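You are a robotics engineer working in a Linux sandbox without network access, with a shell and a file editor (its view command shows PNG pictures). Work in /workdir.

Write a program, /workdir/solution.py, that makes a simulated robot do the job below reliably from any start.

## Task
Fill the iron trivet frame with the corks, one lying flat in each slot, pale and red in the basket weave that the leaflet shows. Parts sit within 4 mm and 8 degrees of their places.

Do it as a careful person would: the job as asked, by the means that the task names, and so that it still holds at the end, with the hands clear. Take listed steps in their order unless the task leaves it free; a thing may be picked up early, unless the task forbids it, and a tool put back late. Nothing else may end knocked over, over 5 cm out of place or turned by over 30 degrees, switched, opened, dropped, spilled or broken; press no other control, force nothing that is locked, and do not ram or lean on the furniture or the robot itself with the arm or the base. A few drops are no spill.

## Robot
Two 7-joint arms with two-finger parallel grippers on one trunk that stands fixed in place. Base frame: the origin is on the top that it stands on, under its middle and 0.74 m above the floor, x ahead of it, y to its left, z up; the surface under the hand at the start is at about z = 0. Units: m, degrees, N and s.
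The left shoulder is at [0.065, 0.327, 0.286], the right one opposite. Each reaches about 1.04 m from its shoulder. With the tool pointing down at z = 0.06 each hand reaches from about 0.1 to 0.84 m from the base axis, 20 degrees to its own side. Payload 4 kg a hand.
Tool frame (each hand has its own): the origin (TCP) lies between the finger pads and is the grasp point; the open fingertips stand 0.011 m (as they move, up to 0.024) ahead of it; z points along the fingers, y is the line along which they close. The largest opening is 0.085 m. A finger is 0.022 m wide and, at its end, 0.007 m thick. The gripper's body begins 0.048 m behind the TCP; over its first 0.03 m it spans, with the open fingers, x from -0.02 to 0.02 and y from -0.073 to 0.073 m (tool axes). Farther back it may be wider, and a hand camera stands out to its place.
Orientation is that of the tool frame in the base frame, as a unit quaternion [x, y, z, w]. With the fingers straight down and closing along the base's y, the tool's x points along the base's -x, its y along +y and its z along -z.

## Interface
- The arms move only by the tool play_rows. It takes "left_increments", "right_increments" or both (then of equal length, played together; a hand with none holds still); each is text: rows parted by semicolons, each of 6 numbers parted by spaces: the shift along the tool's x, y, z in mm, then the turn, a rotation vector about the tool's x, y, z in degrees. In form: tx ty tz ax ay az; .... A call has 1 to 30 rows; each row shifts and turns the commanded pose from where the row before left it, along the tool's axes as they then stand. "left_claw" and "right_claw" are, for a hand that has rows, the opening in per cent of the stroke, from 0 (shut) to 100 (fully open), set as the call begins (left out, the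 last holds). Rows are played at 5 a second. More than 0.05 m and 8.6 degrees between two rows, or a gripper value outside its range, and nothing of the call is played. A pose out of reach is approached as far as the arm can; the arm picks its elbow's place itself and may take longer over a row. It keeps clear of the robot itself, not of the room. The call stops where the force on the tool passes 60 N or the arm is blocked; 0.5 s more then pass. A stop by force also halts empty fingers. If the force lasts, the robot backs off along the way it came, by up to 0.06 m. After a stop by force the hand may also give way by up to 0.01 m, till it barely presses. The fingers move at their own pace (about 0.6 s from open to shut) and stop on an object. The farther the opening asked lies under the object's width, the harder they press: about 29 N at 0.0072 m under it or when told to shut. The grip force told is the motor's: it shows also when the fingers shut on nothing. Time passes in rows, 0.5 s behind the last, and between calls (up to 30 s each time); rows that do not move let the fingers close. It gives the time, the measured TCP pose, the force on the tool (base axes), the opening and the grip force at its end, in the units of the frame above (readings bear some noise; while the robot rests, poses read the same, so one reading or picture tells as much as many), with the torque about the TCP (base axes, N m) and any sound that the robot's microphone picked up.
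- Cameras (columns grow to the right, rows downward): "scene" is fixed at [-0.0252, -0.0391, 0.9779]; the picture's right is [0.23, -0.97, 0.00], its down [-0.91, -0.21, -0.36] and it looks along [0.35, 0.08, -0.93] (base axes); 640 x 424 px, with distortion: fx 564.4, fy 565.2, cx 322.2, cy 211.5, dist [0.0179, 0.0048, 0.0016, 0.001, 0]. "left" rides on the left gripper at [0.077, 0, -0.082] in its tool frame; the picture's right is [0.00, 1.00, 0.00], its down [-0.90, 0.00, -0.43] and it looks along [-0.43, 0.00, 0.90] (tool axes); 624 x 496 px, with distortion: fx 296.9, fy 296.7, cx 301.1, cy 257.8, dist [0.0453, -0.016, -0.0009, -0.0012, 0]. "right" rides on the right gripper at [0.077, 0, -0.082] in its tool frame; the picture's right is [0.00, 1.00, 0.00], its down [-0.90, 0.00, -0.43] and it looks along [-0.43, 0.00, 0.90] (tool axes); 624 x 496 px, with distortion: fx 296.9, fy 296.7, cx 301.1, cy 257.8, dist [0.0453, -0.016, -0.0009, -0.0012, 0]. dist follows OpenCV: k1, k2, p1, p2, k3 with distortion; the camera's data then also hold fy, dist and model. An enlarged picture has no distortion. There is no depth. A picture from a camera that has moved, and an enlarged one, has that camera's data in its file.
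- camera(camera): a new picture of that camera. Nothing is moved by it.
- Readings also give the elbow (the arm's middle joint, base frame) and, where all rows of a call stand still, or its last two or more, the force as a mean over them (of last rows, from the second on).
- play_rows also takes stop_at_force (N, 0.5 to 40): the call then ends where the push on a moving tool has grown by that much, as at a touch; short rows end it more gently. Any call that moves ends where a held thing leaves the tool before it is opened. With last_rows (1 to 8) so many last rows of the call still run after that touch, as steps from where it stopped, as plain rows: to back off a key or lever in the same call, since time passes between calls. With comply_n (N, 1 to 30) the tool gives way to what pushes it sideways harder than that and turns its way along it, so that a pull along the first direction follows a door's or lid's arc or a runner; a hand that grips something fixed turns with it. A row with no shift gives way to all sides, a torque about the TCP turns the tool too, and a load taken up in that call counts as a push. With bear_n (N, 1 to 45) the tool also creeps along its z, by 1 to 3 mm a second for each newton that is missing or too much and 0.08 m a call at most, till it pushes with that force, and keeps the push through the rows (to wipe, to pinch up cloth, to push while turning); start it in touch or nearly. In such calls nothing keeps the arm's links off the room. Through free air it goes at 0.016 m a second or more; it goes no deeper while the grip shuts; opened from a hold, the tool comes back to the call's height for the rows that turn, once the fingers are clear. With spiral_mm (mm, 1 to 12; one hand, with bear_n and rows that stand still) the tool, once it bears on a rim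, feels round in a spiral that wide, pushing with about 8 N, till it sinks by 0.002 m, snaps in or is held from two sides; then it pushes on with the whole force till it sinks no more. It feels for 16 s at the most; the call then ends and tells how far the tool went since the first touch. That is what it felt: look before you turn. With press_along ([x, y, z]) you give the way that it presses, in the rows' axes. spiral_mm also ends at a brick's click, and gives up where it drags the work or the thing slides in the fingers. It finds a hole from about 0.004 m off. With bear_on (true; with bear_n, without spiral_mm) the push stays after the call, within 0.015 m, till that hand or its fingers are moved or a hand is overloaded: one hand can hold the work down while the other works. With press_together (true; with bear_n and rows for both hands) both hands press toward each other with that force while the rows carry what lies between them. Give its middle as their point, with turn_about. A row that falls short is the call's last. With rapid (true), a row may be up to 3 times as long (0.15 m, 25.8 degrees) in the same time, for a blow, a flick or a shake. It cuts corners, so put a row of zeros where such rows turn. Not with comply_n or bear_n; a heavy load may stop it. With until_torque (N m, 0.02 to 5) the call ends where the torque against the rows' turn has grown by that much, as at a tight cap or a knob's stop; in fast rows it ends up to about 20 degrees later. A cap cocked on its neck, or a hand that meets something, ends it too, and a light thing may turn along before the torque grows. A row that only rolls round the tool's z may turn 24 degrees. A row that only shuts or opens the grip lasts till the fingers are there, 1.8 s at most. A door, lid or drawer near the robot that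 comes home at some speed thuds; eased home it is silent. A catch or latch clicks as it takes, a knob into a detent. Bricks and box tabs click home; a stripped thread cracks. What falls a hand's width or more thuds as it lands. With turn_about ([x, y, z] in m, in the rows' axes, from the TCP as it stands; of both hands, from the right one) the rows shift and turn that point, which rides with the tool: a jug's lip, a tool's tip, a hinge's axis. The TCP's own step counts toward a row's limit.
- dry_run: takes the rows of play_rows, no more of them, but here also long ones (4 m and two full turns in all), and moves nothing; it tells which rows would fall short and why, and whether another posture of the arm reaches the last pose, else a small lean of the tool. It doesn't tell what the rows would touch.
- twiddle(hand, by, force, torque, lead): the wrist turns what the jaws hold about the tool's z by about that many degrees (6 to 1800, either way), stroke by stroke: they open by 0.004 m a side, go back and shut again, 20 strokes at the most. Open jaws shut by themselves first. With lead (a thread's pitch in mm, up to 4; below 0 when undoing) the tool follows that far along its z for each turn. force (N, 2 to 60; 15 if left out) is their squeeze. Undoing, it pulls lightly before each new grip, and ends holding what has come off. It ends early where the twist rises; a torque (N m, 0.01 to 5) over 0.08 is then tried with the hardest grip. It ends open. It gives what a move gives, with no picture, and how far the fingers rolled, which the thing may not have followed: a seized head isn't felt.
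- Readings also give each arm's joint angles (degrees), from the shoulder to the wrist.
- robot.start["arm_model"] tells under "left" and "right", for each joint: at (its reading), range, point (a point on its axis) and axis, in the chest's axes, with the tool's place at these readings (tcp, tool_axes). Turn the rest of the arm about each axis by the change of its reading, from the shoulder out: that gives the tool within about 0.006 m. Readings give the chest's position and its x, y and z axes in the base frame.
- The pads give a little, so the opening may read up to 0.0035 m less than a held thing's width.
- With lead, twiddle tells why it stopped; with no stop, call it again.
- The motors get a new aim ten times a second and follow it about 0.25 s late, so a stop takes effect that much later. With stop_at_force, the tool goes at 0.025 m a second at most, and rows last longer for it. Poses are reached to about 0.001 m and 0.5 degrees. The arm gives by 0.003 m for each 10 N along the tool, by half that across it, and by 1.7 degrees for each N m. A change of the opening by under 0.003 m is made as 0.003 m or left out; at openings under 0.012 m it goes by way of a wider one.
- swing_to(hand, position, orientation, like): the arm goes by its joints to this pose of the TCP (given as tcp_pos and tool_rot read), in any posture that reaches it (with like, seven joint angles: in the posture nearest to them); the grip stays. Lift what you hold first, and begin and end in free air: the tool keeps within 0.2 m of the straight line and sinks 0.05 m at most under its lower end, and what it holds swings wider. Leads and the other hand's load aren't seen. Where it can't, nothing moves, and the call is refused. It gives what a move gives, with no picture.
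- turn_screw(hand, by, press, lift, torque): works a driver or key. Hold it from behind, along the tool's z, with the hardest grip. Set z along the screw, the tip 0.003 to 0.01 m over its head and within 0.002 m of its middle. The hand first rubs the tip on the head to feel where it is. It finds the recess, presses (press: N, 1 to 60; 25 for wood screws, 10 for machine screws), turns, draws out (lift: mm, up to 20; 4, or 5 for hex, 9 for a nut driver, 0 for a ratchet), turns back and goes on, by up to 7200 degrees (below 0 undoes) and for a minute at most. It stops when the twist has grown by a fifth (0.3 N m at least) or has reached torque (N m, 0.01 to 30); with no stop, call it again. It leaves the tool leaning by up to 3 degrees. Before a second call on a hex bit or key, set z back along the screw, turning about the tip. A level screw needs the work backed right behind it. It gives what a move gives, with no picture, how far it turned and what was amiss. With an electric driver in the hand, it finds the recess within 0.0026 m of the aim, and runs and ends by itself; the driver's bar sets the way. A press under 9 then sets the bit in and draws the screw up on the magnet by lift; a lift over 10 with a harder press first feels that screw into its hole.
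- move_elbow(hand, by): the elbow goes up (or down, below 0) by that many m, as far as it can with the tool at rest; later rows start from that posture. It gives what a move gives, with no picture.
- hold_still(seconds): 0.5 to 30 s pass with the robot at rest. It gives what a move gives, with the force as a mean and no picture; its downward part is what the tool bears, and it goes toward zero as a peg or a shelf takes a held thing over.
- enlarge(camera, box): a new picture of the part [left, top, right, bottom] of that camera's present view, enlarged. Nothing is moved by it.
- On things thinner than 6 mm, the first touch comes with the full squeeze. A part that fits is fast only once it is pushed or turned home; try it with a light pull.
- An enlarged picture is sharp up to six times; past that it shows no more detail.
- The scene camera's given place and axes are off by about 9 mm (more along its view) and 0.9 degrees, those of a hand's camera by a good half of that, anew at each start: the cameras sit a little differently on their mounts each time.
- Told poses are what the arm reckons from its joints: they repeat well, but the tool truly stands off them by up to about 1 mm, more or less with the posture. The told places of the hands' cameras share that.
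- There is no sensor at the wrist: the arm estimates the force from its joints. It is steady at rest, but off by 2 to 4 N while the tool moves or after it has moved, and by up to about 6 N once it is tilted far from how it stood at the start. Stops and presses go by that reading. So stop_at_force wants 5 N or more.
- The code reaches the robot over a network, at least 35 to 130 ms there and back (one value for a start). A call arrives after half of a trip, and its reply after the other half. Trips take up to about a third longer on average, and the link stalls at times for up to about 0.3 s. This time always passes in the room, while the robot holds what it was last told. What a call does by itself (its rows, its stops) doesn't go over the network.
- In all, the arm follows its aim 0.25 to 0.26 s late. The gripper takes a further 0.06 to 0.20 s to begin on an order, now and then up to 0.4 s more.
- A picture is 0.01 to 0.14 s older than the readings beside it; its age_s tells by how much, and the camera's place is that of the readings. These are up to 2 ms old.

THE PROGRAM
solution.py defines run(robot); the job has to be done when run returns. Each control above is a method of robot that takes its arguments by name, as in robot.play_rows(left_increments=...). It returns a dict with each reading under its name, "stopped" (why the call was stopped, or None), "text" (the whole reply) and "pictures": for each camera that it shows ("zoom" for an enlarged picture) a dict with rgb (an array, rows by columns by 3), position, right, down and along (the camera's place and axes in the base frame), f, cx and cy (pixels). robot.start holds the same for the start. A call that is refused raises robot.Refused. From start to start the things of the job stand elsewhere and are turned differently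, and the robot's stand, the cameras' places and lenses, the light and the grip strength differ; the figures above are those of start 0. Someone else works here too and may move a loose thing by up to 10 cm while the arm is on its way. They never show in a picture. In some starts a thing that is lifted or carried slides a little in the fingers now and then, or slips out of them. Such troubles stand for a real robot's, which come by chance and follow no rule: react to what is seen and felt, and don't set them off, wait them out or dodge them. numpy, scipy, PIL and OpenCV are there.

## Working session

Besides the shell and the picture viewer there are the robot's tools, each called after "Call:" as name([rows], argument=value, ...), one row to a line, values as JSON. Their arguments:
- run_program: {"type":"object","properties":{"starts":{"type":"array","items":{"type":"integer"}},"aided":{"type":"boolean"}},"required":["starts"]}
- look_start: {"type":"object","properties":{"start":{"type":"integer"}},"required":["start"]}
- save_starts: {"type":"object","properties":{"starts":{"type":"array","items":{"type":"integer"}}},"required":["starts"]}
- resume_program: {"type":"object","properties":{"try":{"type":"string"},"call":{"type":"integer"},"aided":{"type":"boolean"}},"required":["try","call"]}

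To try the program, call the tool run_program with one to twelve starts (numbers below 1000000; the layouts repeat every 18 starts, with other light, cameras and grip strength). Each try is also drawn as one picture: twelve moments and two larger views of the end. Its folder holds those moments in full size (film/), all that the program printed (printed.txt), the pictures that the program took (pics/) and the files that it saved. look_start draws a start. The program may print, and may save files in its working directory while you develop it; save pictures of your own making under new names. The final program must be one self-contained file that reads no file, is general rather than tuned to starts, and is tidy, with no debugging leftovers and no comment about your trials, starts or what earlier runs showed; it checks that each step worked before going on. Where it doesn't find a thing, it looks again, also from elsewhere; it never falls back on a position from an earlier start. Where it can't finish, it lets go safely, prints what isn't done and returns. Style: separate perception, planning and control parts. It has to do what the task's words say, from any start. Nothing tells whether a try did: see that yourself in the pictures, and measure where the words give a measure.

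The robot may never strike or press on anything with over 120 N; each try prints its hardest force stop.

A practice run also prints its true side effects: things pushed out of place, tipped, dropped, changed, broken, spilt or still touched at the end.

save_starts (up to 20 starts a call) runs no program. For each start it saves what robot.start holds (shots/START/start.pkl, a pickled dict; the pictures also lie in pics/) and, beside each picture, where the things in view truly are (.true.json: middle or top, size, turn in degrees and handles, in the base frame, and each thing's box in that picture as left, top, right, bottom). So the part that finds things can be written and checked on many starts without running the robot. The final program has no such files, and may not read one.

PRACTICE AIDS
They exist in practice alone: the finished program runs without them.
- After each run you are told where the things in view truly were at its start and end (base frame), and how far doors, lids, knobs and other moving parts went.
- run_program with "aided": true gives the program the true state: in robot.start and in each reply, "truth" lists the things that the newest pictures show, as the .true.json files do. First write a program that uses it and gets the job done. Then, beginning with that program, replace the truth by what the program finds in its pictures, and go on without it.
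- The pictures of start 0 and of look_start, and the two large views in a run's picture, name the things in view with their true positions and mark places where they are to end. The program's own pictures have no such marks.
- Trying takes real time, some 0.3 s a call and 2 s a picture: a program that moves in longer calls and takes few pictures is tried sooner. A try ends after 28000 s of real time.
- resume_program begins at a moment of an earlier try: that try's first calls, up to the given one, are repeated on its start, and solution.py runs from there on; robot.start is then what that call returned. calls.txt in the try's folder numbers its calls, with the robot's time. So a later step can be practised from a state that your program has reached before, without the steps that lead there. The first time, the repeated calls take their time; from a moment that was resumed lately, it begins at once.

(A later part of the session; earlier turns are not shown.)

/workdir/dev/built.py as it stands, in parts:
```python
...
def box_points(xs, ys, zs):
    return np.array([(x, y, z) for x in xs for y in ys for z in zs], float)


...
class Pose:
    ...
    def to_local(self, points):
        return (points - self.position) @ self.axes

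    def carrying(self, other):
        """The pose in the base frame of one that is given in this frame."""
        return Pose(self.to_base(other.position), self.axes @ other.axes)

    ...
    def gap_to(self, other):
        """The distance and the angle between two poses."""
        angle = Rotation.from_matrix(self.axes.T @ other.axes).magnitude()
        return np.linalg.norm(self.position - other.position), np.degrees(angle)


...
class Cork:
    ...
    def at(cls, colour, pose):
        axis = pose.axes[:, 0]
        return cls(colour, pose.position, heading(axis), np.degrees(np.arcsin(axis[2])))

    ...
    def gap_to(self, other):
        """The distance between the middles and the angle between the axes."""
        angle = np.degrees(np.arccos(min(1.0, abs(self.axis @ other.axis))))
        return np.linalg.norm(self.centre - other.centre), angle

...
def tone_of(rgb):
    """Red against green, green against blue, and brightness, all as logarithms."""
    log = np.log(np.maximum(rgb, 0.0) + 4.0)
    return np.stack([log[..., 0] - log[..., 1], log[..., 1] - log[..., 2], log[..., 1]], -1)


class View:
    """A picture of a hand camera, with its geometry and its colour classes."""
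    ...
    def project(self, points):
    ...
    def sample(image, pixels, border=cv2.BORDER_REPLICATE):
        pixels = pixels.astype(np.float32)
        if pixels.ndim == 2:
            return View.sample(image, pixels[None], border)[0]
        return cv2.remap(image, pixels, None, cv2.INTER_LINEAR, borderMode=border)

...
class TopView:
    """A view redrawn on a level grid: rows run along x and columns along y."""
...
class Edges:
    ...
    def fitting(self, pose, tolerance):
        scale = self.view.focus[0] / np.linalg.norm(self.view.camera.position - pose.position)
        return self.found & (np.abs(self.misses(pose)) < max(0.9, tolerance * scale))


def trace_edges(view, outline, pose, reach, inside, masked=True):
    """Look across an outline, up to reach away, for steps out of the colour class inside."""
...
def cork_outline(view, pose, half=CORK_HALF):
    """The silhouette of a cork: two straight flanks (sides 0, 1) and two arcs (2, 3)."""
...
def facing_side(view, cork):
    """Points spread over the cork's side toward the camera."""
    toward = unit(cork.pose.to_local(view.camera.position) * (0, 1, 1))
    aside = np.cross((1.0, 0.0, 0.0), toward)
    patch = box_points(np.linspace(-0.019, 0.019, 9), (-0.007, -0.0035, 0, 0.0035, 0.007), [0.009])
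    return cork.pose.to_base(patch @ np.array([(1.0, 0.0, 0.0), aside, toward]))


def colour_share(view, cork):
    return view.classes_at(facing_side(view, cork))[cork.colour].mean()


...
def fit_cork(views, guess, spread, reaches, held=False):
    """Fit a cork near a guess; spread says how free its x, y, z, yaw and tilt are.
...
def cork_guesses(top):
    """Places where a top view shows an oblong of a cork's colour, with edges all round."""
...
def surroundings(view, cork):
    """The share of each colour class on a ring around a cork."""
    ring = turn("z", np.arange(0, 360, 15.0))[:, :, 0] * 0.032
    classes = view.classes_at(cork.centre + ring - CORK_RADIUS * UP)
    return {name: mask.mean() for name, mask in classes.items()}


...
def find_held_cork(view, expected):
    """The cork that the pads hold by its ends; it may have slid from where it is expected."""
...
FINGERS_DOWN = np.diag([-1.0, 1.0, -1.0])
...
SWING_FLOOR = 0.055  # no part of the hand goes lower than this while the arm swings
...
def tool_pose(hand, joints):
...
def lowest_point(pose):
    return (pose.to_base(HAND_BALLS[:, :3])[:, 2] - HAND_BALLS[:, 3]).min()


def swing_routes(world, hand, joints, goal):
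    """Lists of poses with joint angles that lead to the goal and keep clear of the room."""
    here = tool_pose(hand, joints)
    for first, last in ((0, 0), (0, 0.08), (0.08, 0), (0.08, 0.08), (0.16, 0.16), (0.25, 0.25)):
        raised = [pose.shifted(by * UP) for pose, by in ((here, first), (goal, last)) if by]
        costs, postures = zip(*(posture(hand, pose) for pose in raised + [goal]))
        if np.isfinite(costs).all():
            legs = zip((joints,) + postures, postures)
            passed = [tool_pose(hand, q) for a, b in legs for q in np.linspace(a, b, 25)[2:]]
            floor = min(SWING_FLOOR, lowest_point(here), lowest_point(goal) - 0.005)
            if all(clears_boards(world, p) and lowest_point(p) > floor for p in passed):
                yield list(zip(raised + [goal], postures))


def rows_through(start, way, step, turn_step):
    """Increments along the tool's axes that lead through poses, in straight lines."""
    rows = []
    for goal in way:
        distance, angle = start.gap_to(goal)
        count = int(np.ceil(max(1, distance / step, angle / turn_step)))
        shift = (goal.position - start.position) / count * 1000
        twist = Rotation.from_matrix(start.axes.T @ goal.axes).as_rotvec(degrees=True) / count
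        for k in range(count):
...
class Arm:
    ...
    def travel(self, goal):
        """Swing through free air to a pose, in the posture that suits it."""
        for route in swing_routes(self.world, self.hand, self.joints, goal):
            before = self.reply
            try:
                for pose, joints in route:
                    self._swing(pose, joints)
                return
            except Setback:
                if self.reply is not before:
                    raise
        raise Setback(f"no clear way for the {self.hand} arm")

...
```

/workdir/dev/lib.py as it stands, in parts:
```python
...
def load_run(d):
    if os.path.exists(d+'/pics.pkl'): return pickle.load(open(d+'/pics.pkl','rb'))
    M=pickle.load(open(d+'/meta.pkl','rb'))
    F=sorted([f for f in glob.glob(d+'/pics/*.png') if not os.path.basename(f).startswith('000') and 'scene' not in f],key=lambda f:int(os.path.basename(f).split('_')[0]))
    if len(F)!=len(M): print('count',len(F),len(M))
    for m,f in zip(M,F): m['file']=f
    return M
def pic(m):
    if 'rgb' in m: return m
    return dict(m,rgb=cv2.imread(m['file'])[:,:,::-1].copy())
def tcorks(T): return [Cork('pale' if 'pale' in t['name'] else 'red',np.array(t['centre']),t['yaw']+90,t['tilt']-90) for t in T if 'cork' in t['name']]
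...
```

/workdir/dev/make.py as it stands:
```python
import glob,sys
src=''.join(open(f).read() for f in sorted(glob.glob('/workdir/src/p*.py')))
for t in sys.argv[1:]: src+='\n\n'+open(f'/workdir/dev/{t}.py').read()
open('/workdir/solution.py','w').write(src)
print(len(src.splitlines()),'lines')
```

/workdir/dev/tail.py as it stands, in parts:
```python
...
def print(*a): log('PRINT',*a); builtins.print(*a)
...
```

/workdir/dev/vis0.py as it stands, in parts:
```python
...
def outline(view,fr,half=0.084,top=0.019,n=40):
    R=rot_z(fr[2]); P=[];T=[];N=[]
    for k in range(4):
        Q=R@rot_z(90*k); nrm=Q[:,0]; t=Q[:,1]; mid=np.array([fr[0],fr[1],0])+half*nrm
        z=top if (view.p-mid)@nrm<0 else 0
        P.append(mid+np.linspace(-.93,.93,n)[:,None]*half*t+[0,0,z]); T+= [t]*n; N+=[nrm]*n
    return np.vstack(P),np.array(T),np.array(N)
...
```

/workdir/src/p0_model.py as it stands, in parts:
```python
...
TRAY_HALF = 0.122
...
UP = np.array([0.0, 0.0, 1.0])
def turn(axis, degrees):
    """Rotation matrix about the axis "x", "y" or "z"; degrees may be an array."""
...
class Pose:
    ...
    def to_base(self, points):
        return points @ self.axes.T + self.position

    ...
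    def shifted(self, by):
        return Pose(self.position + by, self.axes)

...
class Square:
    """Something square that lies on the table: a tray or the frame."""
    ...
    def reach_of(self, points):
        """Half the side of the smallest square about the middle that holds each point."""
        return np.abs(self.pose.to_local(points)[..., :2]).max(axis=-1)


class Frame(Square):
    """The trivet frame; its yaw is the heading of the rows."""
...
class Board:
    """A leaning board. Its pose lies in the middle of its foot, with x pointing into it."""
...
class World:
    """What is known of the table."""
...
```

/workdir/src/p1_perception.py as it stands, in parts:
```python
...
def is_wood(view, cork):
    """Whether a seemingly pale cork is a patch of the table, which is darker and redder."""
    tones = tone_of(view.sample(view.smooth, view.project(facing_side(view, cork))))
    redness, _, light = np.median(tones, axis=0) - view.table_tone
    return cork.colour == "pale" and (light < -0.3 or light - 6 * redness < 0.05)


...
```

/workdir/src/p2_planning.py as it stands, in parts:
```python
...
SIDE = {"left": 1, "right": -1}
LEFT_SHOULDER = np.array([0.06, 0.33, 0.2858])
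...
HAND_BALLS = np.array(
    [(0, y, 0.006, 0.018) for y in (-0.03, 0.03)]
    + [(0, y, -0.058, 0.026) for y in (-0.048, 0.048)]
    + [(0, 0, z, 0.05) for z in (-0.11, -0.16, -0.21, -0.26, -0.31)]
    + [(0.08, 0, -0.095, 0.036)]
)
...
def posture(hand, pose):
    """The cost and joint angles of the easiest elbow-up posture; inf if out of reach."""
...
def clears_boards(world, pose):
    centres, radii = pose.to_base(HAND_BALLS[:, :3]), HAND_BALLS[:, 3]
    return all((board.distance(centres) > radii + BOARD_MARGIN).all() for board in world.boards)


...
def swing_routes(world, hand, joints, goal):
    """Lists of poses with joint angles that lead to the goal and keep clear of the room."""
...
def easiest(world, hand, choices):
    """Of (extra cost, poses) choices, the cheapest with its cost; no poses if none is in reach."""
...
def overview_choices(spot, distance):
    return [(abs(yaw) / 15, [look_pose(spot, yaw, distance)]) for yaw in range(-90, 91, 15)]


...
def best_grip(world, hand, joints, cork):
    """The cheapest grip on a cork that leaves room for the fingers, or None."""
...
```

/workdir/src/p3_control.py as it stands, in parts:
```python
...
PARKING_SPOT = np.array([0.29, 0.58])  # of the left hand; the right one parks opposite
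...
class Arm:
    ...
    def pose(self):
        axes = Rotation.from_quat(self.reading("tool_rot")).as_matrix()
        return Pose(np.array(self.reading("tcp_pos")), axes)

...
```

View /workdir/my/t.png

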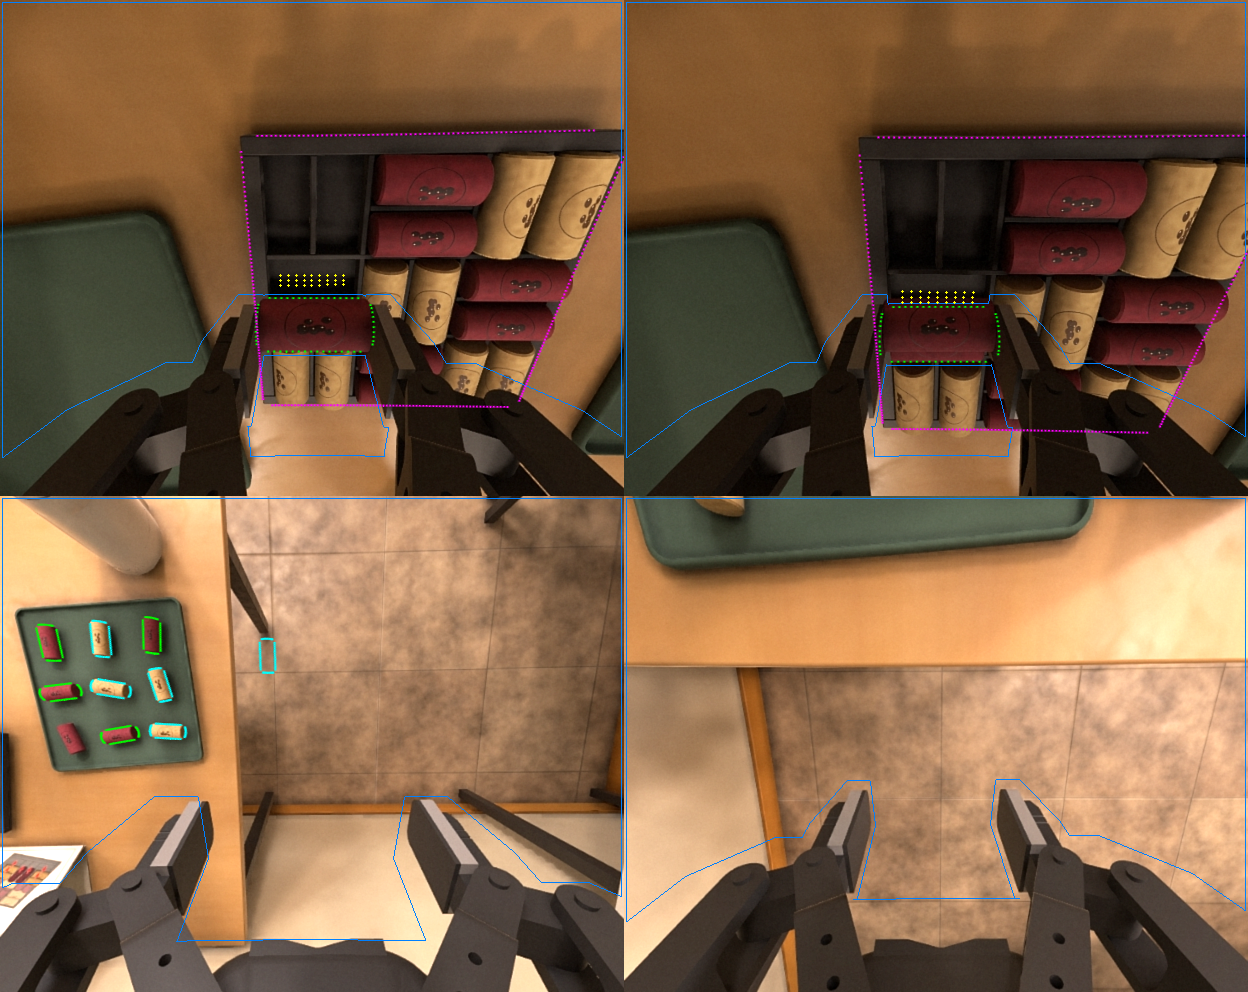

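```bash
cd /workdir/dev; cat > t25.py <<'E'
from lib import *
import built
M=load_run('/workdir/runs/009_start1'); m=M[0]; v=View(pic(m),m['width'],m['mount'],m['tone'])
t=[c for c in tcorks(m['truth']) if np.linalg.norm(c.centre[:2]-(0.347,0.211))<0.01][0]
for g in cork_guesses(TopView(v,0.016,0.0015)):
    if g.gap_to(t)[0]<0.03:
        c=fit_cork([v],g,(0.006, 0.006, 0.0003, 10.0, 0.05),(0.006, 0.003, 0.0015)); e=trace_edges(v,cork_outline(v,c.pose),c.pose,0.0015,c.colour); ft=e.fitting(c.pose,0.0006)
        print(g,c,surroundings(v,g),np.array([ft[e.outline.sides==s].mean() for s in range(4)]),colour_share(v,c))
        print(np.median(tone_of(v.sample(v.smooth,v.project(facing_side(v,c))))-v.table_tone,axis=0),v.table_tone)
for p in ((0.228,0.56,0),(0.4,0.7,0),(0.2,0.8,0),(0.3,0.46,0),(0.42,0.3,0)):
    P=np.array(p)+box_points(np.linspace(-.01,.01,5),np.linspace(-.01,.01,5),[0]); print(p,np.median(tone_of(v.sample(v.smooth,v.project(P)))-v.table_tone,axis=0))
E
python3 t25.py
cat > t26.py <<'E'
from lib import *
import sys
R=[]
for d in sorted(glob.glob('/workdir/runs/00[89]_*')+glob.glob('/workdir/runs/01[0-2]_*')):
    for k,m in enumerate(load_run(d)):
        if m['tag']!='measure_load<seat': continue
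        v=View(pic(m),m['width'],m['mount'],m['tone'])
        ld=Cork.at(m['load'][0],v.tool.carrying(Pose(m['load'][1],m['load'][2]))); c=find_held_cork(v,ld)
        t=min(tcorks(m['truth']),key=lambda t:t.gap_to(ld)[0])
        if t.gap_to(ld)[0]>0.012: t=None
        e=(v.tool.to_local((c or ld).centre)-v.tool.to_local(t.centre))*1e3 if t else np.full(3,np.nan)
        R.append(e)
        mv=c and c.gap_to(ld)[0]*1e3
        if c is None or np.abs(e).max()>2.2 or mv>2.5 or c.support<0.8: print(d[-11:],k,ld.colour,'sup',c and round(c.support,2),'moved',c and (v.tool.to_local(c.centre)-v.tool.to_local(ld.centre))*1e3,'err',e)
R=np.array(R); print(len(R),np.nanmean(R,0),np.nanstd(R,0),np.nanmax(np.abs(R),0))
E
python3 t26.py
```

```text
Cork(colour='red', centre=array([0.35, 0.22, 0.02]), yaw=np.float64(20.0), tilt=0.0, support=np.float32(0.7125551), failures=Counter()) Cork(colour='red', centre=array([0.35, 0.22, 0.02]), yaw=np.float64(7.170658309168522), tilt=np.float64(0.00027885798844118874), support=0.0, failures=Counter()) {'red': np.float64(0.0), 'pale': np.float64(0.0), 'tray': np.float64(0.9166666666666666), 'iron': np.float64(0.041666666666666664), 'paper': np.float64(0.0)} [0.38 0.69 0.1  1.  ] 0.9333333333333333
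[ 0.48 -0.51 -0.83] [0.36 0.46 4.84]
(0.228, 0.56, 0) [-0.1  -0.21 -0.1 ]
(0.4, 0.7, 0) [-0.06 -0.14 -0.29]
(0.2, 0.8, 0) [-0.09 -0.18 -0.16]
(0.3, 0.46, 0) [0.01 0.03 0.02]
(0.42, 0.3, 0) [0.02 0.06 0.04]
/008_start0 14 red sup 0.77 moved [0.36 0.34 0.14] err [0.64 0.67 1.  ]
/008_start0 18 red sup 0.88 moved [ 1.28  0.04 -2.45] err [ 1.54  0.58 -1.13]
/008_start0 22 pale sup 0.98 moved [ 1.93  0.19 -1.65] err [ 0.95 -0.11 -1.96]
/008_start0 34 red sup 0.92 moved [ 1.92  0.03 -1.72] err [ 1.15  0.17 -1.78]
/008_start0 110 pale sup 0.79 moved [-0.22 -0.48 -0.18] err [-0.24 -1.    0.21]
/009_start0 27 pale sup 0.75 moved [ 0.37 -0.05 -0.38] err [nan nan nan]
/009_start0 47 red sup 0.92 moved [ 2.15 -0.1  -3.33] err [ 2.46 -0.07 -3.12]
/009_start0 51 red sup 0.88 moved [ 1.77 -0.07 -2.32] err [ 2.3   0.22 -2.97]
/009_start0 75 pale sup 0.79 moved [-0.21 -0.07 -0.53] err [-0.5  -0.47 -0.31]
/009_start1 24 pale sup 0.79 moved [ 0.13 -0.01 -0.32] err [-0.85 -0.39 -0.08]
/009_start1 27 pale sup 0.79 moved [ 0.4   0.05 -0.06] err [-1.36 -0.24 -0.06]
/009_start2 23 pale sup 0.79 moved [-0.12 -0.05  1.04] err [-0.46  0.62  0.65]
/009_start2 24 pale sup 0.79 moved [ 0.14 -0.02 -0.13] err [-1.02  0.79  0.72]
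/009_start2 59 pale sup 0.73 moved [ 0.5  -0.12 -0.08] err [-0.06  0.51 -0.64]
/009_start4 19 red sup 0.94 moved [ 1.4  -0.36 -2.52] err [ 0.73 -0.29 -1.38]
/009_start4 24 pale sup 0.75 moved [0.13 0.01 0.02] err [-0.23 -1.23 -0.34]
/009_start6 36 red sup 0.79 moved [-0.72  0.23  0.8 ] err [-1.63  0.16  0.76]
/009_start6 61 pale sup 0.79 moved [ 0.03 -0.02 -0.06] err [-0.39 -0.13 -1.42]
/009_start6 71 red sup 0.87 moved [-2.47  0.15 -3.07] err [-2.68 -0.55 -4.58]
292 [-0.21 -0.   -0.66] [0.72 0.58 0.7 ] [2.68 1.69 4.58]
```

```bash
cd /workdir; cat > dev/ed.py <<'E'
def sub(f,a,b,n=1):
    f={'0':'/workdir/src/p0_model.py','1':'/workdir/src/p1_perception.py','2':'/workdir/src/p2_planning.py','3':'/workdir/src/p3_control.py'}.get(str(f),f)
    s=open(f).read(); assert s.count(a)==n,(f,a,s.count(a)); open(f,'w').write(s.replace(a,b))
E
cd dev; python3 - <<'E'
from ed import sub
sub(1,'''            "tray": (redness''','''            "wood": (np.abs(redness) < 0.2) & (yellowness > -0.12),
            "tray": (redness''')
sub(1,'''for name in ("tray", "pale", "iron", "red")) > 0.55''','''for name in ("tray", "wood", "iron", "red")) > 0.55''')
sub(1,'''            cork = fit_cork([view], guess, spread, (0.006, 0.003, 0.0015))
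            if cork.support > 0.65 and (on_tray or not is_wood(view, cork)):
                corks.append(cork)
''','''            for reach in (0.006, 0.003):
                cork = fit_cork([view], guess, spread, (reach, 0.003, 0.0015))
                if cork.support > 0.65 and (on_tray or not is_wood(view, cork)):
                    corks.append(cork)
''')
sub(1,'''    fits = []
    for aside, out in ((0, 0), (0, 4), (-4, 2), (4, 2), (0, 8), (0, -4), (-5, 7), (5, 7)):
        guess = replace(expected, centre=expected.centre + view.tool.axes @ (aside, 0, out) / 1000)
        spread, reaches = (0.003, 0.003, 0.003, 0.7, 0.5), (0.003, 0.0015, 0.0008)
        cork = fit_cork([view], guess, spread, reaches, held=True)
        if cork.support > 0.7 and abs(view.tool.to_local(cork.centre)[1]) < 0.002:
            fits.append(cork)
            if cork.support > 0.9:
                break
    return max(fits, key=lambda cork: cork.support, default=None)
''','''    cork = fit_cork([view], expected, [0.0005] * 3 + [0.7, 0.5], (0.0013, 0.0008), held=True)
    if cork.support > 0.74:
        return cork
    fits = []
    for aside, out in ((0, 0), (0, 4), (-4, 2), (4, 2), (0, 8), (0, -4), (-5, 7), (5, 7)):
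        guess = replace(expected, centre=expected.centre + view.tool.axes @ (aside, 0, out) / 1000)
        spread, reaches = [0.002] * 3 + [0.7, 0.5], (0.003, 0.0015, 0.0008)
        cork = fit_cork([view], guess, spread, reaches, held=True)
        if cork.support > 0.7 and abs(view.tool.to_local(cork.centre)[1]) < 0.002:
            fits.append(cork)
    return max(fits, key=lambda c: c.support - 20 * c.gap_to(expected)[0], default=None)
''')
# columns
sub(2,'''WRIST_CLEARANCE = 0.17  # from the other shoulder, as seen from above
''','''WRIST_CLEARANCE = 0.16  # from the other shoulder, as seen from above
COLUMN_RADIUS = 0.066  # of the column under each shoulder, with a margin
''')
sub(2,'''def pose_cost(world, hand, pose):
    """Like posture, and inf where the hand would come too near a board."""
    return posture(hand, pose) if clears_boards(world, pose) else (np.inf, None)
''','''def clears_columns(pose):
    centres, radii = pose.to_base(HAND_BALLS[:, :3]), HAND_BALLS[:, 3]
    apart = np.hypot(centres[:, 0] - LEFT_SHOULDER[0], np.abs(centres[:, 1]) - LEFT_SHOULDER[1])
    return (apart > radii + COLUMN_RADIUS).all()


def pose_cost(world, hand, pose):
    """Like posture, and inf where the hand would come too near a board or the robot."""
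    clear = clears_boards(world, pose) and clears_columns(pose)
    return posture(hand, pose) if clear else (np.inf, None)
''')
sub(2,'''            cost += 30 * max(0.0, 0.8 - cork.support)
''','''            cost += 8 * (cork.support < 0.85 and not world.is_on_tray(cork))
''')
sub(0,'''    def lies_flat(self''','''    def is_on_tray(self, cork):
        return any(tray.reach_of(cork.centre) < TRAY_HALF for tray in self.trays)

    def lies_flat(self''')
E
python3 t26.py; grep -h "STATE" ../runs/009_start0/log.txt | head -1 | cut -c1-300; grep -A8 "455.2  target" ../runs/009_start0/log.txt | cut -c1-200 | tail -3
cat > t27.py <<'E'
from lib import *
w=World(Frame(.283,.046,90),[Square(.269,.293,3),Square(.273,-.223,6)],[Board(Pose(np.array([.488,.527,0]),turn('z',-2)),.447),Board(Pose(np.array([.468,.102,0]),turn('z',-4)),.221)])
c=Cork('pale',np.array([.189,.289,.016]),-3,support=1); w.loose=[c]
_,(p,)=easiest(w,'right',overview_choices(PARKING_SPOT*(1,-1),.48)); q=posture('right',p)[1]; print(p.position,q)
for hand in SIDE:
    g=best_grip(w,hand,q,c); print(hand,g and (g.cost,g.pose.position,g.pose.axes[:,2],posture(hand,g.pose.shifted(.07*UP))))
g=best_grip(w,'right',q,c); goal=g.pose.shifted(.07*UP)
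for h in (0,.08,.16,.25): print(h,posture('right',goal.shifted(h*UP)),posture('right',p.shifted(h*UP))[0])
print(len(list(swing_routes(w,'right',q,goal))))
E
python3 t27.py
```

```text
/008_start0 14 red sup 0.75 moved [ 0.4   0.23 -0.01] err [0.68 0.57 0.85]
/008_start0 18 red sup 0.87 moved [ 1.27  0.04 -2.46] err [ 1.53  0.58 -1.14]
/008_start0 19 red sup 0.79 moved [-0.26  0.01  0.01] err [ 1.36  0.32 -2.1 ]
/008_start0 26 pale sup 0.79 moved [0.13 0.41 0.29] err [1.16 0.72 0.25]
/008_start0 34 red sup 0.79 moved [ 0.33  0.3  -0.17] err [-0.44  0.44 -0.24]
/008_start0 100 red sup 0.75 moved [ 0.06  0.   -0.08] err [-0.17 -0.88 -1.04]
/008_start0 106 pale sup 0.77 moved [-0.56 -0.45 -0.58] err [-1.03 -0.67 -0.06]
/008_start0 110 pale sup 0.79 moved [-0.22 -0.45 -0.17] err [-0.23 -0.97  0.21]
/009_start0 27 pale sup 0.77 moved [ 0.3  -0.05 -0.32] err [nan nan nan]
/009_start0 47 red sup 0.94 moved [ 1.48 -0.07 -2.63] err [ 1.79 -0.04 -2.42]
/009_start0 51 red sup 0.87 moved [ 1.12 -0.07 -1.62] err [ 1.65  0.22 -2.27]
/009_start0 52 red sup 0.83 moved [-0.54 -0.08 -0.  ] err [ 1.6  -0.09 -2.95]
/009_start0 72 red sup 0.79 moved [ 0.05  0.   -0.12] err [ 0.32 -0.2  -0.96]
/009_start0 75 pale sup 0.77 moved [-0.29 -0.05 -0.4 ] err [-0.58 -0.46 -0.18]
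/009_start1 7 pale sup 0.79 moved [ 0.46  0.05 -0.27] err [-1.48 -0.44 -0.1 ]
/009_start1 24 pale sup 0.77 moved [-0.   -0.01 -0.12] err [-0.98 -0.39  0.11]
/009_start1 27 pale sup 0.79 moved [0.31 0.04 0.05] err [-1.46 -0.25  0.05]
/009_start2 23 pale sup 0.79 moved [ 0.24 -0.08  0.45] err [-0.1   0.59  0.06]
/009_start2 24 pale sup 0.79 moved [ 0.07 -0.02 -0.03] err [-1.1   0.79  0.81]
/009_start2 59 pale sup 0.71 moved [ 0.39 -0.11  0.36] err [-0.17  0.52 -0.2 ]
/009_start4 24 pale sup 0.75 moved [0.11 0.01 0.03] err [-0.26 -1.23 -0.33]
/009_start4 55 pale sup 0.75 moved [ 0.14 -0.29  0.32] err [nan nan nan]
/009_start6 36 red sup 0.77 moved [-0.09 -0.   -0.12] err [-0.99 -0.07 -0.16]
/009_start6 71 red sup 0.77 moved [-0.2  0.   0.1] err [-0.41 -0.7  -1.4 ]
292 [-0.33  0.02 -0.46] [0.69 0.57 0.61] [2.16 1.67 2.95]
  21.9 STATE frame [291.2  48.   90.2] filled 0 covered set() trays [array([269., 293.,   3.]), array([ 274., -224.,    6.])] boards [array([496., 544.,  -4., 465.]), array([468., 102.,  -4., 221.])] loose Counter({'pale': 10, 'red': 8}) []
 476.0 STATE frame [283.2  46.6  90.5] filled 17 covered set() trays [array([269., 293.,   3.]), array([ 274., -224.,    6.])] boards [array([496., 544.,  -4., 465.]), array([468., 102.,  -4., 221.])]
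 476.0  target right pale [189. 289.  16.] -3 0 sup 1.00 cost 6.0
 501.7    pic 81 look_again<pick
[ 0.34 -0.58  0.38] [ -18.4    18.6    23.95   73.79    2.57  100.34 -137.82]
left (np.float64(15.256424299838924), array([0.2 , 0.29, 0.03]), array([-0.5 ,  0.03, -0.87]), (np.float64(1.0), array([-29.04,  36.56, -53.81, 132.92,  21.18,  55.62, 139.87])))
right (np.float64(4.434552426804402), array([0.19, 0.28, 0.04]), array([ 0.02,  0.34, -0.94]), (np.float64(0.0), array([76.3 , 41.25,  0.  , 88.48, -7.13, 30.79, 16.2 ])))
0 (np.float64(0.0), array([76.3 , 41.25,  0.  , 88.48, -7.13, 30.79, 16.2 ])) 1.556056065726121
0.08 (np.float64(0.0), array([76.3 , 35.15,  0.  , 83.07, -5.42, 42.23, 14.09])) inf
0.16 (np.float64(0.0), array([76.3 , 30.99,  0.  , 74.75, -4.47, 54.66, 12.66])) inf
0.25 (np.float64(0.0), array([76.3 , 29.14,  0.  , 61.24, -3.88, 69.98, 11.4 ])) inf
0
```

```bash
cd /workdir/dev; python3 - <<'E'
from ed import sub
sub(2,'''    for first, last in ((0, 0), (0, 0.08), (0.08, 0), (0.08, 0.08), (0.16, 0.16), (0.25, 0.25)):
        raised = [pose.shifted(by * UP) for pose, by in ((here, first), (goal, last)) if by]
        costs, postures = zip(*(posture(hand, pose) for pose in raised + [goal]))
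        if np.isfinite(costs).all():
            legs = zip((joints,) + postures, postures)
            passed = [tool_pose(hand, q) for a, b in legs for q in np.linspace(a, b, 25)[2:]]
            floor = min(SWING_FLOOR, lowest_point(here), lowest_point(goal) - 0.005)
            if all(clears_boards(world, p) and lowest_point(p) > floor for p in passed):
                yield list(zip(raised + [goal], postures))
''','''    floor = min(SWING_FLOOR, lowest_point(here), lowest_point(goal) - 0.005)
    hub = Pose(np.array([0.33, 0.1 * SIDE[hand], 0.36]), FINGERS_DOWN)
    rises = sorted(product((0, 0.08, 0.16, 0.25), repeat=2), key=sum)
    for middle, (first, last) in product(([], [hub]), rises):
        way = [here.shifted(first * UP)] * (first > 0) + middle
        way += [goal.shifted(last * UP)] * (last > 0) + [goal]
        costs, postures = zip(*(posture(hand, pose) for pose in way))
        if np.isfinite(costs).all():
            legs = zip((joints,) + postures, postures)
            passed = (tool_pose(hand, q) for a, b in legs for q in np.linspace(a, b, 25)[2:])
            if all(clears_boards(world, p) and lowest_point(p) > floor for p in passed):
                yield list(zip(way, postures))
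''')
sub(3,'''        for route in swing_routes(self.world, self.hand, self.joints, goal):''','''        for route in islice(swing_routes(self.world, self.hand, self.joints, goal), 5):''')
E
python3 t27.py | tail -1; python3 make.py tail
```

```text
6
1916 lines
```

Call:
run_program(starts=[7,9,10,11,12,13,14,15], aided=true)

```text
start 7: the program ran to its end; ended at 827 s after 518 calls; force stops 0; side effects: none; picture: runs/010_start7/film.png
truly, at the start (base frame, m): iron trivet frame middle [0.383, 0.119, 0.01], turned -93.0 degrees; pale cork middle [0.213, 0.387, 0.016], turned 78.0 degrees; pale cork middle [0.317, -0.171, 0.016], turned -5.0 degrees; wine-dyed cork middle [0.207, 0.311, 0.016], turned 85.0 degrees; wine-dyed cork middle [0.35, 0.299, 0.016], turned 100.0 degrees; pale cork middle [0.292, 0.456, 0.016], turned 94.0 degrees; pale cork middle [0.25, -0.091, 0.016], turned 101.0 degrees; wine-dyed cork middle [0.22, 0.463, 0.016], turned 76.0 degrees; wine-dyed cork middle [0.278, 0.305, 0.016], turned -2.0 degrees; pale cork middle [0.285, 0.381, 0.016], turned -19.0 degrees; pale cork middle [0.241, -0.243, 0.016], turned -3.0 degrees; wine-dyed cork middle [0.169, -0.239, 0.016], turned 86.0 degrees; wine-dyed cork middle [0.313, -0.247, 0.016], turned 91.0 degrees; pale cork middle [0.245, -0.167, 0.016], turned -3.0 degrees; pale cork middle [0.363, 0.45, 0.016], turned -13.0 degrees; wine-dyed cork middle [0.173, -0.163, 0.016], turned -18.0 degrees
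truly, at the end (base frame, m): iron trivet frame middle [0.383, 0.119, 0.01], turned -93.0 degrees; pale cork middle [0.342, 0.069, 0.02], turned -2.0 degrees; pale cork middle [0.425, 0.169, 0.02], turned -3.0 degrees; wine-dyed cork middle [0.38, 0.054, 0.02], turned 87.0 degrees; wine-dyed cork middle [0.435, 0.104, 0.02], turned 87.0 degrees; pale cork middle [0.371, 0.12, 0.02], turned 177.0 degrees; pale cork middle [0.446, 0.064, 0.02], turned 177.0 degrees; wine-dyed cork middle [0.333, 0.134, 0.02], turned -93.0 degrees; wine-dyed cork middle [0.436, 0.129, 0.02], turned -93.0 degrees; pale cork middle [0.322, 0.174, 0.02], turned -3.0 degrees; pale cork middle [0.316, 0.07, 0.02], turned 178.0 degrees; wine-dyed cork middle [0.387, 0.183, 0.02], turned 87.0 degrees; wine-dyed cork middle [0.382, 0.081, 0.02], turned 87.0 degrees; pale cork middle [0.396, 0.118, 0.02], turned 177.0 degrees; pale cork middle [0.348, 0.173, 0.02], turned -3.0 degrees; wine-dyed cork middle [0.385, 0.158, 0.02], turned 87.0 degrees
Setback: the frame is not where it was.
Setback: the frame is not where it was.
Setback: the cork is not where it was seen.
Done: a cork lies flat in each slot.
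TRUTH worst mm/deg [1.4 1. ] n 15 clock 826.9

start 9: the program ran to its end; ended at 567 s after 382 calls; force stops 0; side effects: none; picture: runs/010_start9/film.png
truly, at the start (base frame, m): iron trivet frame middle [0.264, 0.047, 0.01], turned -6.0 degrees; pale cork middle [0.177, 0.318, 0.016], turned 81.0 degrees; pale cork middle [0.37, -0.223, 0.016], turned -6.0 degrees; wine-dyed cork middle [0.174, 0.242, 0.016], turned 88.0 degrees; wine-dyed cork middle [0.318, 0.237, 0.016], turned 103.0 degrees; pale cork middle [0.251, 0.392, 0.016], turned 97.0 degrees; pale cork middle [0.304, -0.142, 0.016], turned 101.0 degrees; wine-dyed cork middle [0.18, 0.394, 0.016], turned 79.0 degrees; wine-dyed cork middle [0.246, 0.24, 0.016], turned 1.0 degrees; pale cork middle [0.249, 0.316, 0.016], turned -16.0 degrees; pale cork middle [0.293, -0.294, 0.016], turned -4.0 degrees; wine-dyed cork middle [0.221, -0.289, 0.016], turned 85.0 degrees; wine-dyed cork middle [0.365, -0.299, 0.016], turned 90.0 degrees; pale cork middle [0.298, -0.218, 0.016], turned -4.0 degrees; pale cork middle [0.323, 0.389, 0.016], turned -10.0 degrees; wine-dyed cork middle [0.226, -0.213, 0.016], turned -19.0 degrees
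truly, at the end (base frame, m): iron trivet frame middle [0.264, 0.047, 0.01], turned -6.0 degrees; pale cork middle [0.322, 0.106, 0.02], turned 84.0 degrees; pale cork middle [0.209, 0.014, 0.02], turned 84.0 degrees; wine-dyed cork middle [0.2, 0.054, 0.02], turned -6.0 degrees; wine-dyed cork middle [0.246, -0.003, 0.02], turned 174.0 degrees; pale cork middle [0.262, 0.034, 0.02], turned 84.0 degrees; pale cork middle [0.312, 0.003, 0.02], turned 85.0 degrees; wine-dyed cork middle [0.283, 0.097, 0.02], turned 174.0 degrees; wine-dyed cork middle [0.329, 0.041, 0.02], turned -6.0 degrees; pale cork middle [0.205, -0.011, 0.02], turned -96.0 degrees; pale cork middle [0.219, 0.117, 0.02], turned 84.0 degrees; wine-dyed cork middle [0.256, 0.1, 0.02], turned -6.0 degrees; wine-dyed cork middle [0.226, 0.051, 0.02], turned -6.0 degrees; pale cork middle [0.216, 0.09, 0.02], turned -97.0 degrees; pale cork middle [0.32, 0.079, 0.02], turned -96.0 degrees; wine-dyed cork middle [0.303, 0.043, 0.02], turned 173.0 degrees
Setback: the frame is not where it was.
Done: a cork lies flat in each slot.
TRUTH worst mm/deg [1.4 1. ] n 15 clock 566.7

start 10: the program ran to its end; ended at 487 s after 323 calls; force stops 0; side effects: none; picture: runs/010_start10/film.png
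truly, at the start (base frame, m): iron trivet frame middle [0.33, 0.497, 0.01], turned -98.0 degrees; pale cork middle [0.169, 0.785, 0.016], turned 72.0 degrees; pale cork middle [0.355, 0.238, 0.016], turned -6.0 degrees; wine-dyed cork middle [0.154, 0.711, 0.016], turned 79.0 degrees; wine-dyed cork middle [0.296, 0.683, 0.016], turned 94.0 degrees; pale cork middle [0.254, 0.846, 0.016], turned 88.0 degrees; pale cork middle [0.288, 0.319, 0.016], turned 100.0 degrees; wine-dyed cork middle [0.184, 0.86, 0.016], turned 70.0 degrees; wine-dyed cork middle [0.225, 0.697, 0.016], turned -8.0 degrees; pale cork middle [0.24, 0.771, 0.016], turned -25.0 degrees; pale cork middle [0.277, 0.167, 0.016], turned -4.0 degrees; wine-dyed cork middle [0.205, 0.172, 0.016], turned 85.0 degrees; wine-dyed cork middle [0.349, 0.162, 0.016], turned 90.0 degrees; pale cork middle [0.283, 0.243, 0.016], turned -4.0 degrees; pale cork middle [0.325, 0.832, 0.016], turned -19.0 degrees; wine-dyed cork middle [0.211, 0.248, 0.016], turned -19.0 degrees
truly, at the end (base frame, m): iron trivet frame middle [0.33, 0.497, 0.01], turned -98.0 degrees; pale cork middle [0.376, 0.542, 0.02], turned -8.0 degrees; pale cork middle [0.343, 0.496, 0.02], turned 172.0 degrees; wine-dyed cork middle [0.38, 0.477, 0.02], turned 82.0 degrees; wine-dyed cork middle [0.383, 0.503, 0.02], turned 82.0 degrees; pale cork middle [0.361, 0.44, 0.02], turned -7.0 degrees; pale cork middle [0.298, 0.554, 0.02], turned 172.0 degrees; wine-dyed cork middle [0.321, 0.432, 0.02], turned -97.0 degrees; wine-dyed cork middle [0.339, 0.561, 0.02], turned -97.0 degrees; pale cork middle [0.401, 0.54, 0.02], turned -7.0 degrees; pale cork middle [0.284, 0.451, 0.02], turned 172.0 degrees; wine-dyed cork middle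 [0.28, 0.517, 0.02], turned -98.0 degrees; wine-dyed cork middle [0.335, 0.534, 0.02], turned 82.0 degrees; pale cork middle [0.318, 0.498, 0.02], turned -7.0 degrees; pale cork middle [0.388, 0.438, 0.02], turned 173.0 degrees; wine-dyed cork middle [0.276, 0.491, 0.02], turned 81.0 degrees
Done: a cork lies flat in each slot.
TRUTH worst mm/deg [1.8 1. ] n 15 clock 486.4

start 11: the program ran to its end; ended at 671 s after 435 calls; force stops 0; side effects: none; picture: runs/010_start11/film.png
truly, at the start (base frame, m): iron trivet frame middle [0.356, 0.04, 0.01], turned -86.0 degrees; pale cork middle [0.22, 0.349, 0.016], turned 71.0 degrees; pale cork middle [0.361, -0.207, 0.016], turned 1.0 degrees; wine-dyed cork middle [0.203, 0.275, 0.016], turned 78.0 degrees; wine-dyed cork middle [0.344, 0.244, 0.016], turned 92.0 degrees; pale cork middle [0.306, 0.408, 0.016], turned 86.0 degrees; pale cork middle [0.284, -0.135, 0.016], turned 108.0 degrees; wine-dyed cork middle [0.236, 0.423, 0.016], turned 69.0 degrees; wine-dyed cork middle [0.274, 0.259, 0.016], turned -9.0 degrees; pale cork middle [0.29, 0.333, 0.016], turned -26.0 degrees; pale cork middle [0.293, -0.287, 0.016], turned 4.0 degrees; wine-dyed cork middle [0.221, -0.291, 0.016], turned 92.0 degrees; wine-dyed cork middle [0.365, -0.283, 0.016], turned 97.0 degrees; pale cork middle [0.289, -0.211, 0.016], turned 4.0 degrees; pale cork middle [0.377, 0.392, 0.016], turned -20.0 degrees; wine-dyed cork middle [0.217, -0.215, 0.016], turned -12.0 degrees
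truly, at the end (base frame, m): iron trivet frame middle [0.356, 0.04, 0.01], turned -86.0 degrees; pale cork middle [0.424, -0.007, 0.02], turned 4.0 degrees; pale cork middle [0.39, 0.094, 0.02], turned 4.0 degrees; wine-dyed cork middle [0.351, 0.104, 0.02], turned 94.0 degrees; wine-dyed cork middle [0.361, -0.025, 0.02], turned 93.0 degrees; pale cork middle [0.322, -0.015, 0.02], turned 5.0 degrees; pale cork middle [0.416, 0.096, 0.02], turned -176.0 degrees; wine-dyed cork middle [0.304, 0.048, 0.02], turned -85.0 degrees; wine-dyed cork middle [0.408, 0.031, 0.02], turned -85.0 degrees; pale cork middle [0.398, -0.009, 0.02], turned 4.0 degrees; pale cork middle [0.344, 0.039, 0.02], turned 4.0 degrees; wine-dyed cork middle [0.306, 0.023, 0.02], turned -86.0 degrees; wine-dyed cork middle [0.406, 0.057, 0.02], turned 95.0 degrees; pale cork middle [0.369, 0.04, 0.02], turned -176.0 degrees; pale cork middle [0.288, 0.086, 0.02], turned 4.0 degrees; wine-dyed cork middle [0.353, 0.079, 0.02], turned 95.0 degrees
Setback: the cork is not where it was seen.
Done: a cork lies flat in each slot.
TRUTH worst mm/deg [1.6 1. ] n 15 clock 671.0

start 12: the program ran to its end; ended at 509 s after 346 calls; force stops 0; side effects: none; picture: runs/010_start12/film.png
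truly, at the start (base frame, m): iron trivet frame middle [0.232, 0.002, 0.01], turned 89.0 degrees; pale cork middle [0.268, 0.265, 0.016], turned 97.0 degrees; pale cork middle [0.381, -0.256, 0.016], turned -11.0 degrees; wine-dyed cork middle [0.286, 0.191, 0.016], turned 104.0 degrees; wine-dyed cork middle [0.426, 0.225, 0.016], turned 118.0 degrees; pale cork middle [0.32, 0.356, 0.016], turned 112.0 degrees; pale cork middle [0.323, -0.169, 0.016], turned 95.0 degrees; wine-dyed cork middle [0.25, 0.339, 0.016], turned 95.0 degrees; wine-dyed cork middle [0.356, 0.208, 0.016], turned 17.0 degrees; pale cork middle [0.338, 0.282, 0.016], turned 0.0 degrees; pale cork middle [0.298, -0.319, 0.016], turned -9.0 degrees; wine-dyed cork middle [0.227, -0.308, 0.016], turned 80.0 degrees; wine-dyed cork middle [0.369, -0.331, 0.016], turned 84.0 degrees; pale cork middle [0.31, -0.244, 0.016], turned -9.0 degrees; pale cork middle [0.39, 0.373, 0.016], turned 6.0 degrees; wine-dyed cork middle [0.239, -0.233, 0.016], turned -24.0 degrees
truly, at the end (base frame, m): iron trivet frame middle [0.232, 0.002, 0.01], turned 89.0 degrees; pale cork middle [0.298, 0.052, 0.02], turned -2.0 degrees; pale cork middle [0.272, 0.052, 0.02], turned -1.0 degrees; wine-dyed cork middle [0.285, 0.013, 0.02], turned 89.0 degrees; wine-dyed cork middle [0.23, -0.063, 0.02], turned 89.0 degrees; pale cork middle [0.193, -0.049, 0.02], turned 179.0 degrees; pale cork middle [0.245, 0.002, 0.02], turned 180.0 degrees; wine-dyed cork middle [0.234, 0.04, 0.02], turned 88.0 degrees; wine-dyed cork middle [0.285, -0.013, 0.02], turned -91.0 degrees; pale cork middle [0.296, -0.052, 0.02], turned -1.0 degrees; pale cork middle [0.195, 0.055, 0.02], turned -2.0 degrees; wine-dyed cork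 middle [0.181, 0.016, 0.02], turned -92.0 degrees; wine-dyed cork middle [0.231, -0.036, 0.02], turned 89.0 degrees; pale cork middle [0.22, 0.002, 0.02], turned -2.0 degrees; pale cork middle [0.17, 0.055, 0.02], turned -1.0 degrees; wine-dyed cork middle [0.18, -0.01, 0.02], turned -92.0 degrees
Done: a cork lies flat in each slot.
TRUTH worst mm/deg [2.1 1. ] n 15 clock 509.0

start 13: the program ran to its end; ended at 533 s after 343 calls; force stops 0; side effects: none; picture: runs/010_start13/film.png
truly, at the start (base frame, m): iron trivet frame middle [0.431, 0.016, 0.01], turned -102.0 degrees; pale cork middle [0.283, 0.27, 0.016], turned 78.0 degrees; pale cork middle [0.374, -0.232, 0.016], turned 7.0 degrees; wine-dyed cork middle [0.276, 0.195, 0.016], turned 85.0 degrees; wine-dyed cork middle [0.419, 0.182, 0.016], turned 100.0 degrees; pale cork middle [0.361, 0.34, 0.016], turned 94.0 degrees; pale cork middle [0.291, -0.168, 0.016], turned 114.0 degrees; wine-dyed cork middle [0.289, 0.346, 0.016], turned 76.0 degrees; wine-dyed cork middle [0.348, 0.188, 0.016], turned -2.0 degrees; pale cork middle [0.354, 0.264, 0.016], turned -19.0 degrees; pale cork middle [0.315, -0.318, 0.016], turned 10.0 degrees; wine-dyed cork middle [0.244, -0.33, 0.016], turned 98.0 degrees; wine-dyed cork middle [0.386, -0.307, 0.016], turned 103.0 degrees; pale cork middle [0.303, -0.243, 0.016], turned 10.0 degrees; pale cork middle [0.433, 0.333, 0.016], turned -13.0 degrees; wine-dyed cork middle [0.232, -0.255, 0.016], turned -6.0 degrees
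truly, at the end (base frame, m): iron trivet frame middle [0.431, 0.016, 0.01], turned -102.0 degrees; pale cork middle [0.504, 0.054, 0.02], turned 168.0 degrees; pale cork middle [0.444, 0.014, 0.02], turned -12.0 degrees; wine-dyed cork middle [0.418, -0.048, 0.02], turned 78.0 degrees; wine-dyed cork middle [0.485, 0.019, 0.02], turned 78.0 degrees; pale cork middle [0.48, 0.059, 0.02], turned -12.0 degrees; pale cork middle [0.418, 0.019, 0.02], turned 168.0 degrees; wine-dyed cork middle [0.438, 0.054, 0.02], turned 78.0 degrees; wine-dyed cork middle [0.445, 0.08, 0.02], turned 79.0 degrees; pale cork middle [0.483, -0.048, 0.02], turned -12.0 degrees; pale cork middle [0.404, 0.075, 0.02], turned -11.0 degrees; wine-dyed cork middle [0.383, 0.04, 0.02], turned 78.0 degrees; wine-dyed cork middle [0.423, -0.022, 0.02], turned 78.0 degrees; pale cork middle [0.383, -0.027, 0.02], turned -12.0 degrees; pale cork middle [0.378, 0.079, 0.02], turned -13.0 degrees; wine-dyed cork middle [0.378, 0.014, 0.02], turned -102.0 degrees
Setback: the cork is not seen lying flat in its slot.
Done: a cork lies flat in each slot.
TRUTH worst mm/deg [1.5 1. ] n 15 clock 533.2

start 14: the program ran to its end; ended at 543 s after 338 calls; force stops 0; side effects: none; picture: runs/010_start14/film.png
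truly, at the start (base frame, m): iron trivet frame middle [0.218, 0.053, 0.01], turned 161.0 degrees; pale cork middle [0.187, 0.312, 0.016], turned 88.0 degrees; pale cork middle [0.351, -0.205, 0.016], turned 6.0 degrees; wine-dyed cork middle [0.193, 0.236, 0.016], turned 95.0 degrees; wine-dyed cork middle [0.336, 0.247, 0.016], turned 109.0 degrees; pale cork middle [0.253, 0.393, 0.016], turned 103.0 degrees; pale cork middle [0.27, -0.139, 0.016], turned 112.0 degrees; wine-dyed cork middle [0.181, 0.387, 0.016], turned 86.0 degrees; wine-dyed cork middle [0.265, 0.241, 0.016], turned 8.0 degrees; pale cork middle [0.259, 0.317, 0.016], turned -9.0 degrees; pale cork middle [0.29, -0.29, 0.016], turned 8.0 degrees; wine-dyed cork middle [0.218, -0.299, 0.016], turned 96.0 degrees; wine-dyed cork middle [0.361, -0.28, 0.016], turned 101.0 degrees; pale cork middle [0.28, -0.214, 0.016], turned 8.0 degrees; pale cork middle [0.325, 0.399, 0.016], turned -3.0 degrees; wine-dyed cork middle [0.209, -0.224, 0.016], turned -7.0 degrees
truly, at the end (base frame, m): iron trivet frame middle [0.218, 0.053, 0.01], turned 161.0 degrees; pale cork middle [0.288, 0.098, 0.02], turned -109.0 degrees; pale cork middle [0.246, -0.024, 0.02], turned -109.0 degrees; wine-dyed cork middle [0.188, 0.009, 0.02], turned 161.0 degrees; wine-dyed cork middle [0.157, 0.075, 0.02], turned 161.0 degrees; pale cork middle [0.213, 0.041, 0.02], turned 72.0 degrees; pale cork middle [0.254, 0.0, 0.02], turned 71.0 degrees; wine-dyed cork middle [0.247, 0.098, 0.02], turned 161.0 degrees; wine-dyed cork middle [0.213, 0.0, 0.02], turned -19.0 degrees; pale cork middle [0.148, 0.009, 0.02], turned 71.0 degrees; pale cork middle [0.19, 0.13, 0.02], turned 71.0 degrees; wine-dyed cork middle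 [0.223, 0.106, 0.02], turned 162.0 degrees; wine-dyed cork middle [0.182, 0.066, 0.02], turned 161.0 degrees; pale cork middle [0.182, 0.106, 0.02], turned 71.0 degrees; pale cork middle [0.28, 0.073, 0.02], turned -110.0 degrees; wine-dyed cork middle [0.279, 0.032, 0.02], turned 161.0 degrees
Done: a cork lies flat in each slot.
TRUTH worst mm/deg [1.4 1. ] n 15 clock 542.7

start 15: the program ran to its end; ended at 505 s after 340 calls; force stops 0; side effects: none; picture: runs/010_start15/film.png
truly, at the start (base frame, m): iron trivet frame middle [0.261, 0.107, 0.01], turned -83.0 degrees; pale cork middle [0.215, 0.351, 0.016], turned 105.0 degrees; pale cork middle [0.329, -0.188, 0.016], turned -9.0 degrees; wine-dyed cork middle [0.243, 0.28, 0.016], turned 111.0 degrees; wine-dyed cork middle [0.377, 0.332, 0.016], turned 126.0 degrees; pale cork middle [0.255, 0.448, 0.016], turned 120.0 degrees; pale cork middle [0.267, -0.103, 0.016], turned 98.0 degrees; wine-dyed cork middle [0.188, 0.422, 0.016], turned 103.0 degrees; wine-dyed cork middle [0.31, 0.306, 0.016], turned 25.0 degrees; pale cork middle [0.282, 0.377, 0.016], turned 8.0 degrees; pale cork middle [0.248, -0.254, 0.016], turned -7.0 degrees; wine-dyed cork middle [0.177, -0.245, 0.016], turned 82.0 degrees; wine-dyed cork middle [0.32, -0.263, 0.016], turned 87.0 degrees; pale cork middle [0.258, -0.179, 0.016], turned -7.0 degrees; pale cork middle [0.322, 0.474, 0.016], turned 14.0 degrees; wine-dyed cork middle [0.186, -0.17, 0.016], turned -22.0 degrees
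truly, at the end (base frame, m): iron trivet frame middle [0.261, 0.107, 0.01], turned -83.0 degrees; pale cork middle [0.305, 0.06, 0.02], turned 7.0 degrees; pale cork middle [0.293, 0.163, 0.02], turned -173.0 degrees; wine-dyed cork middle [0.314, 0.1, 0.02], turned 97.0 degrees; wine-dyed cork middle [0.265, 0.068, 0.02], turned 97.0 degrees; pale cork middle [0.229, 0.051, 0.02], turned -174.0 degrees; pale cork middle [0.319, 0.166, 0.02], turned -173.0 degrees; wine-dyed cork middle [0.254, 0.171, 0.02], turned 97.0 degrees; wine-dyed cork middle [0.268, 0.043, 0.02], turned -83.0 degrees; pale cork middle [0.191, 0.151, 0.02], turned 6.0 degrees; pale cork middle [0.203, 0.049, 0.02], turned 7.0 degrees; wine-dyed cork middle [0.209, 0.114, 0.02], turned 95.0 degrees; wine-dyed cork middle [0.311, 0.126, 0.02], turned 96.0 degrees; pale cork middle [0.249, 0.106, 0.02], turned 7.0 degrees; pale cork middle [0.217, 0.155, 0.02], turned 6.0 degrees; wine-dyed cork middle [0.211, 0.088, 0.02], turned 96.0 degrees
Done: a cork lies flat in each slot.
TRUTH worst mm/deg [1.5 2. ] n 15 clock 504.7
```

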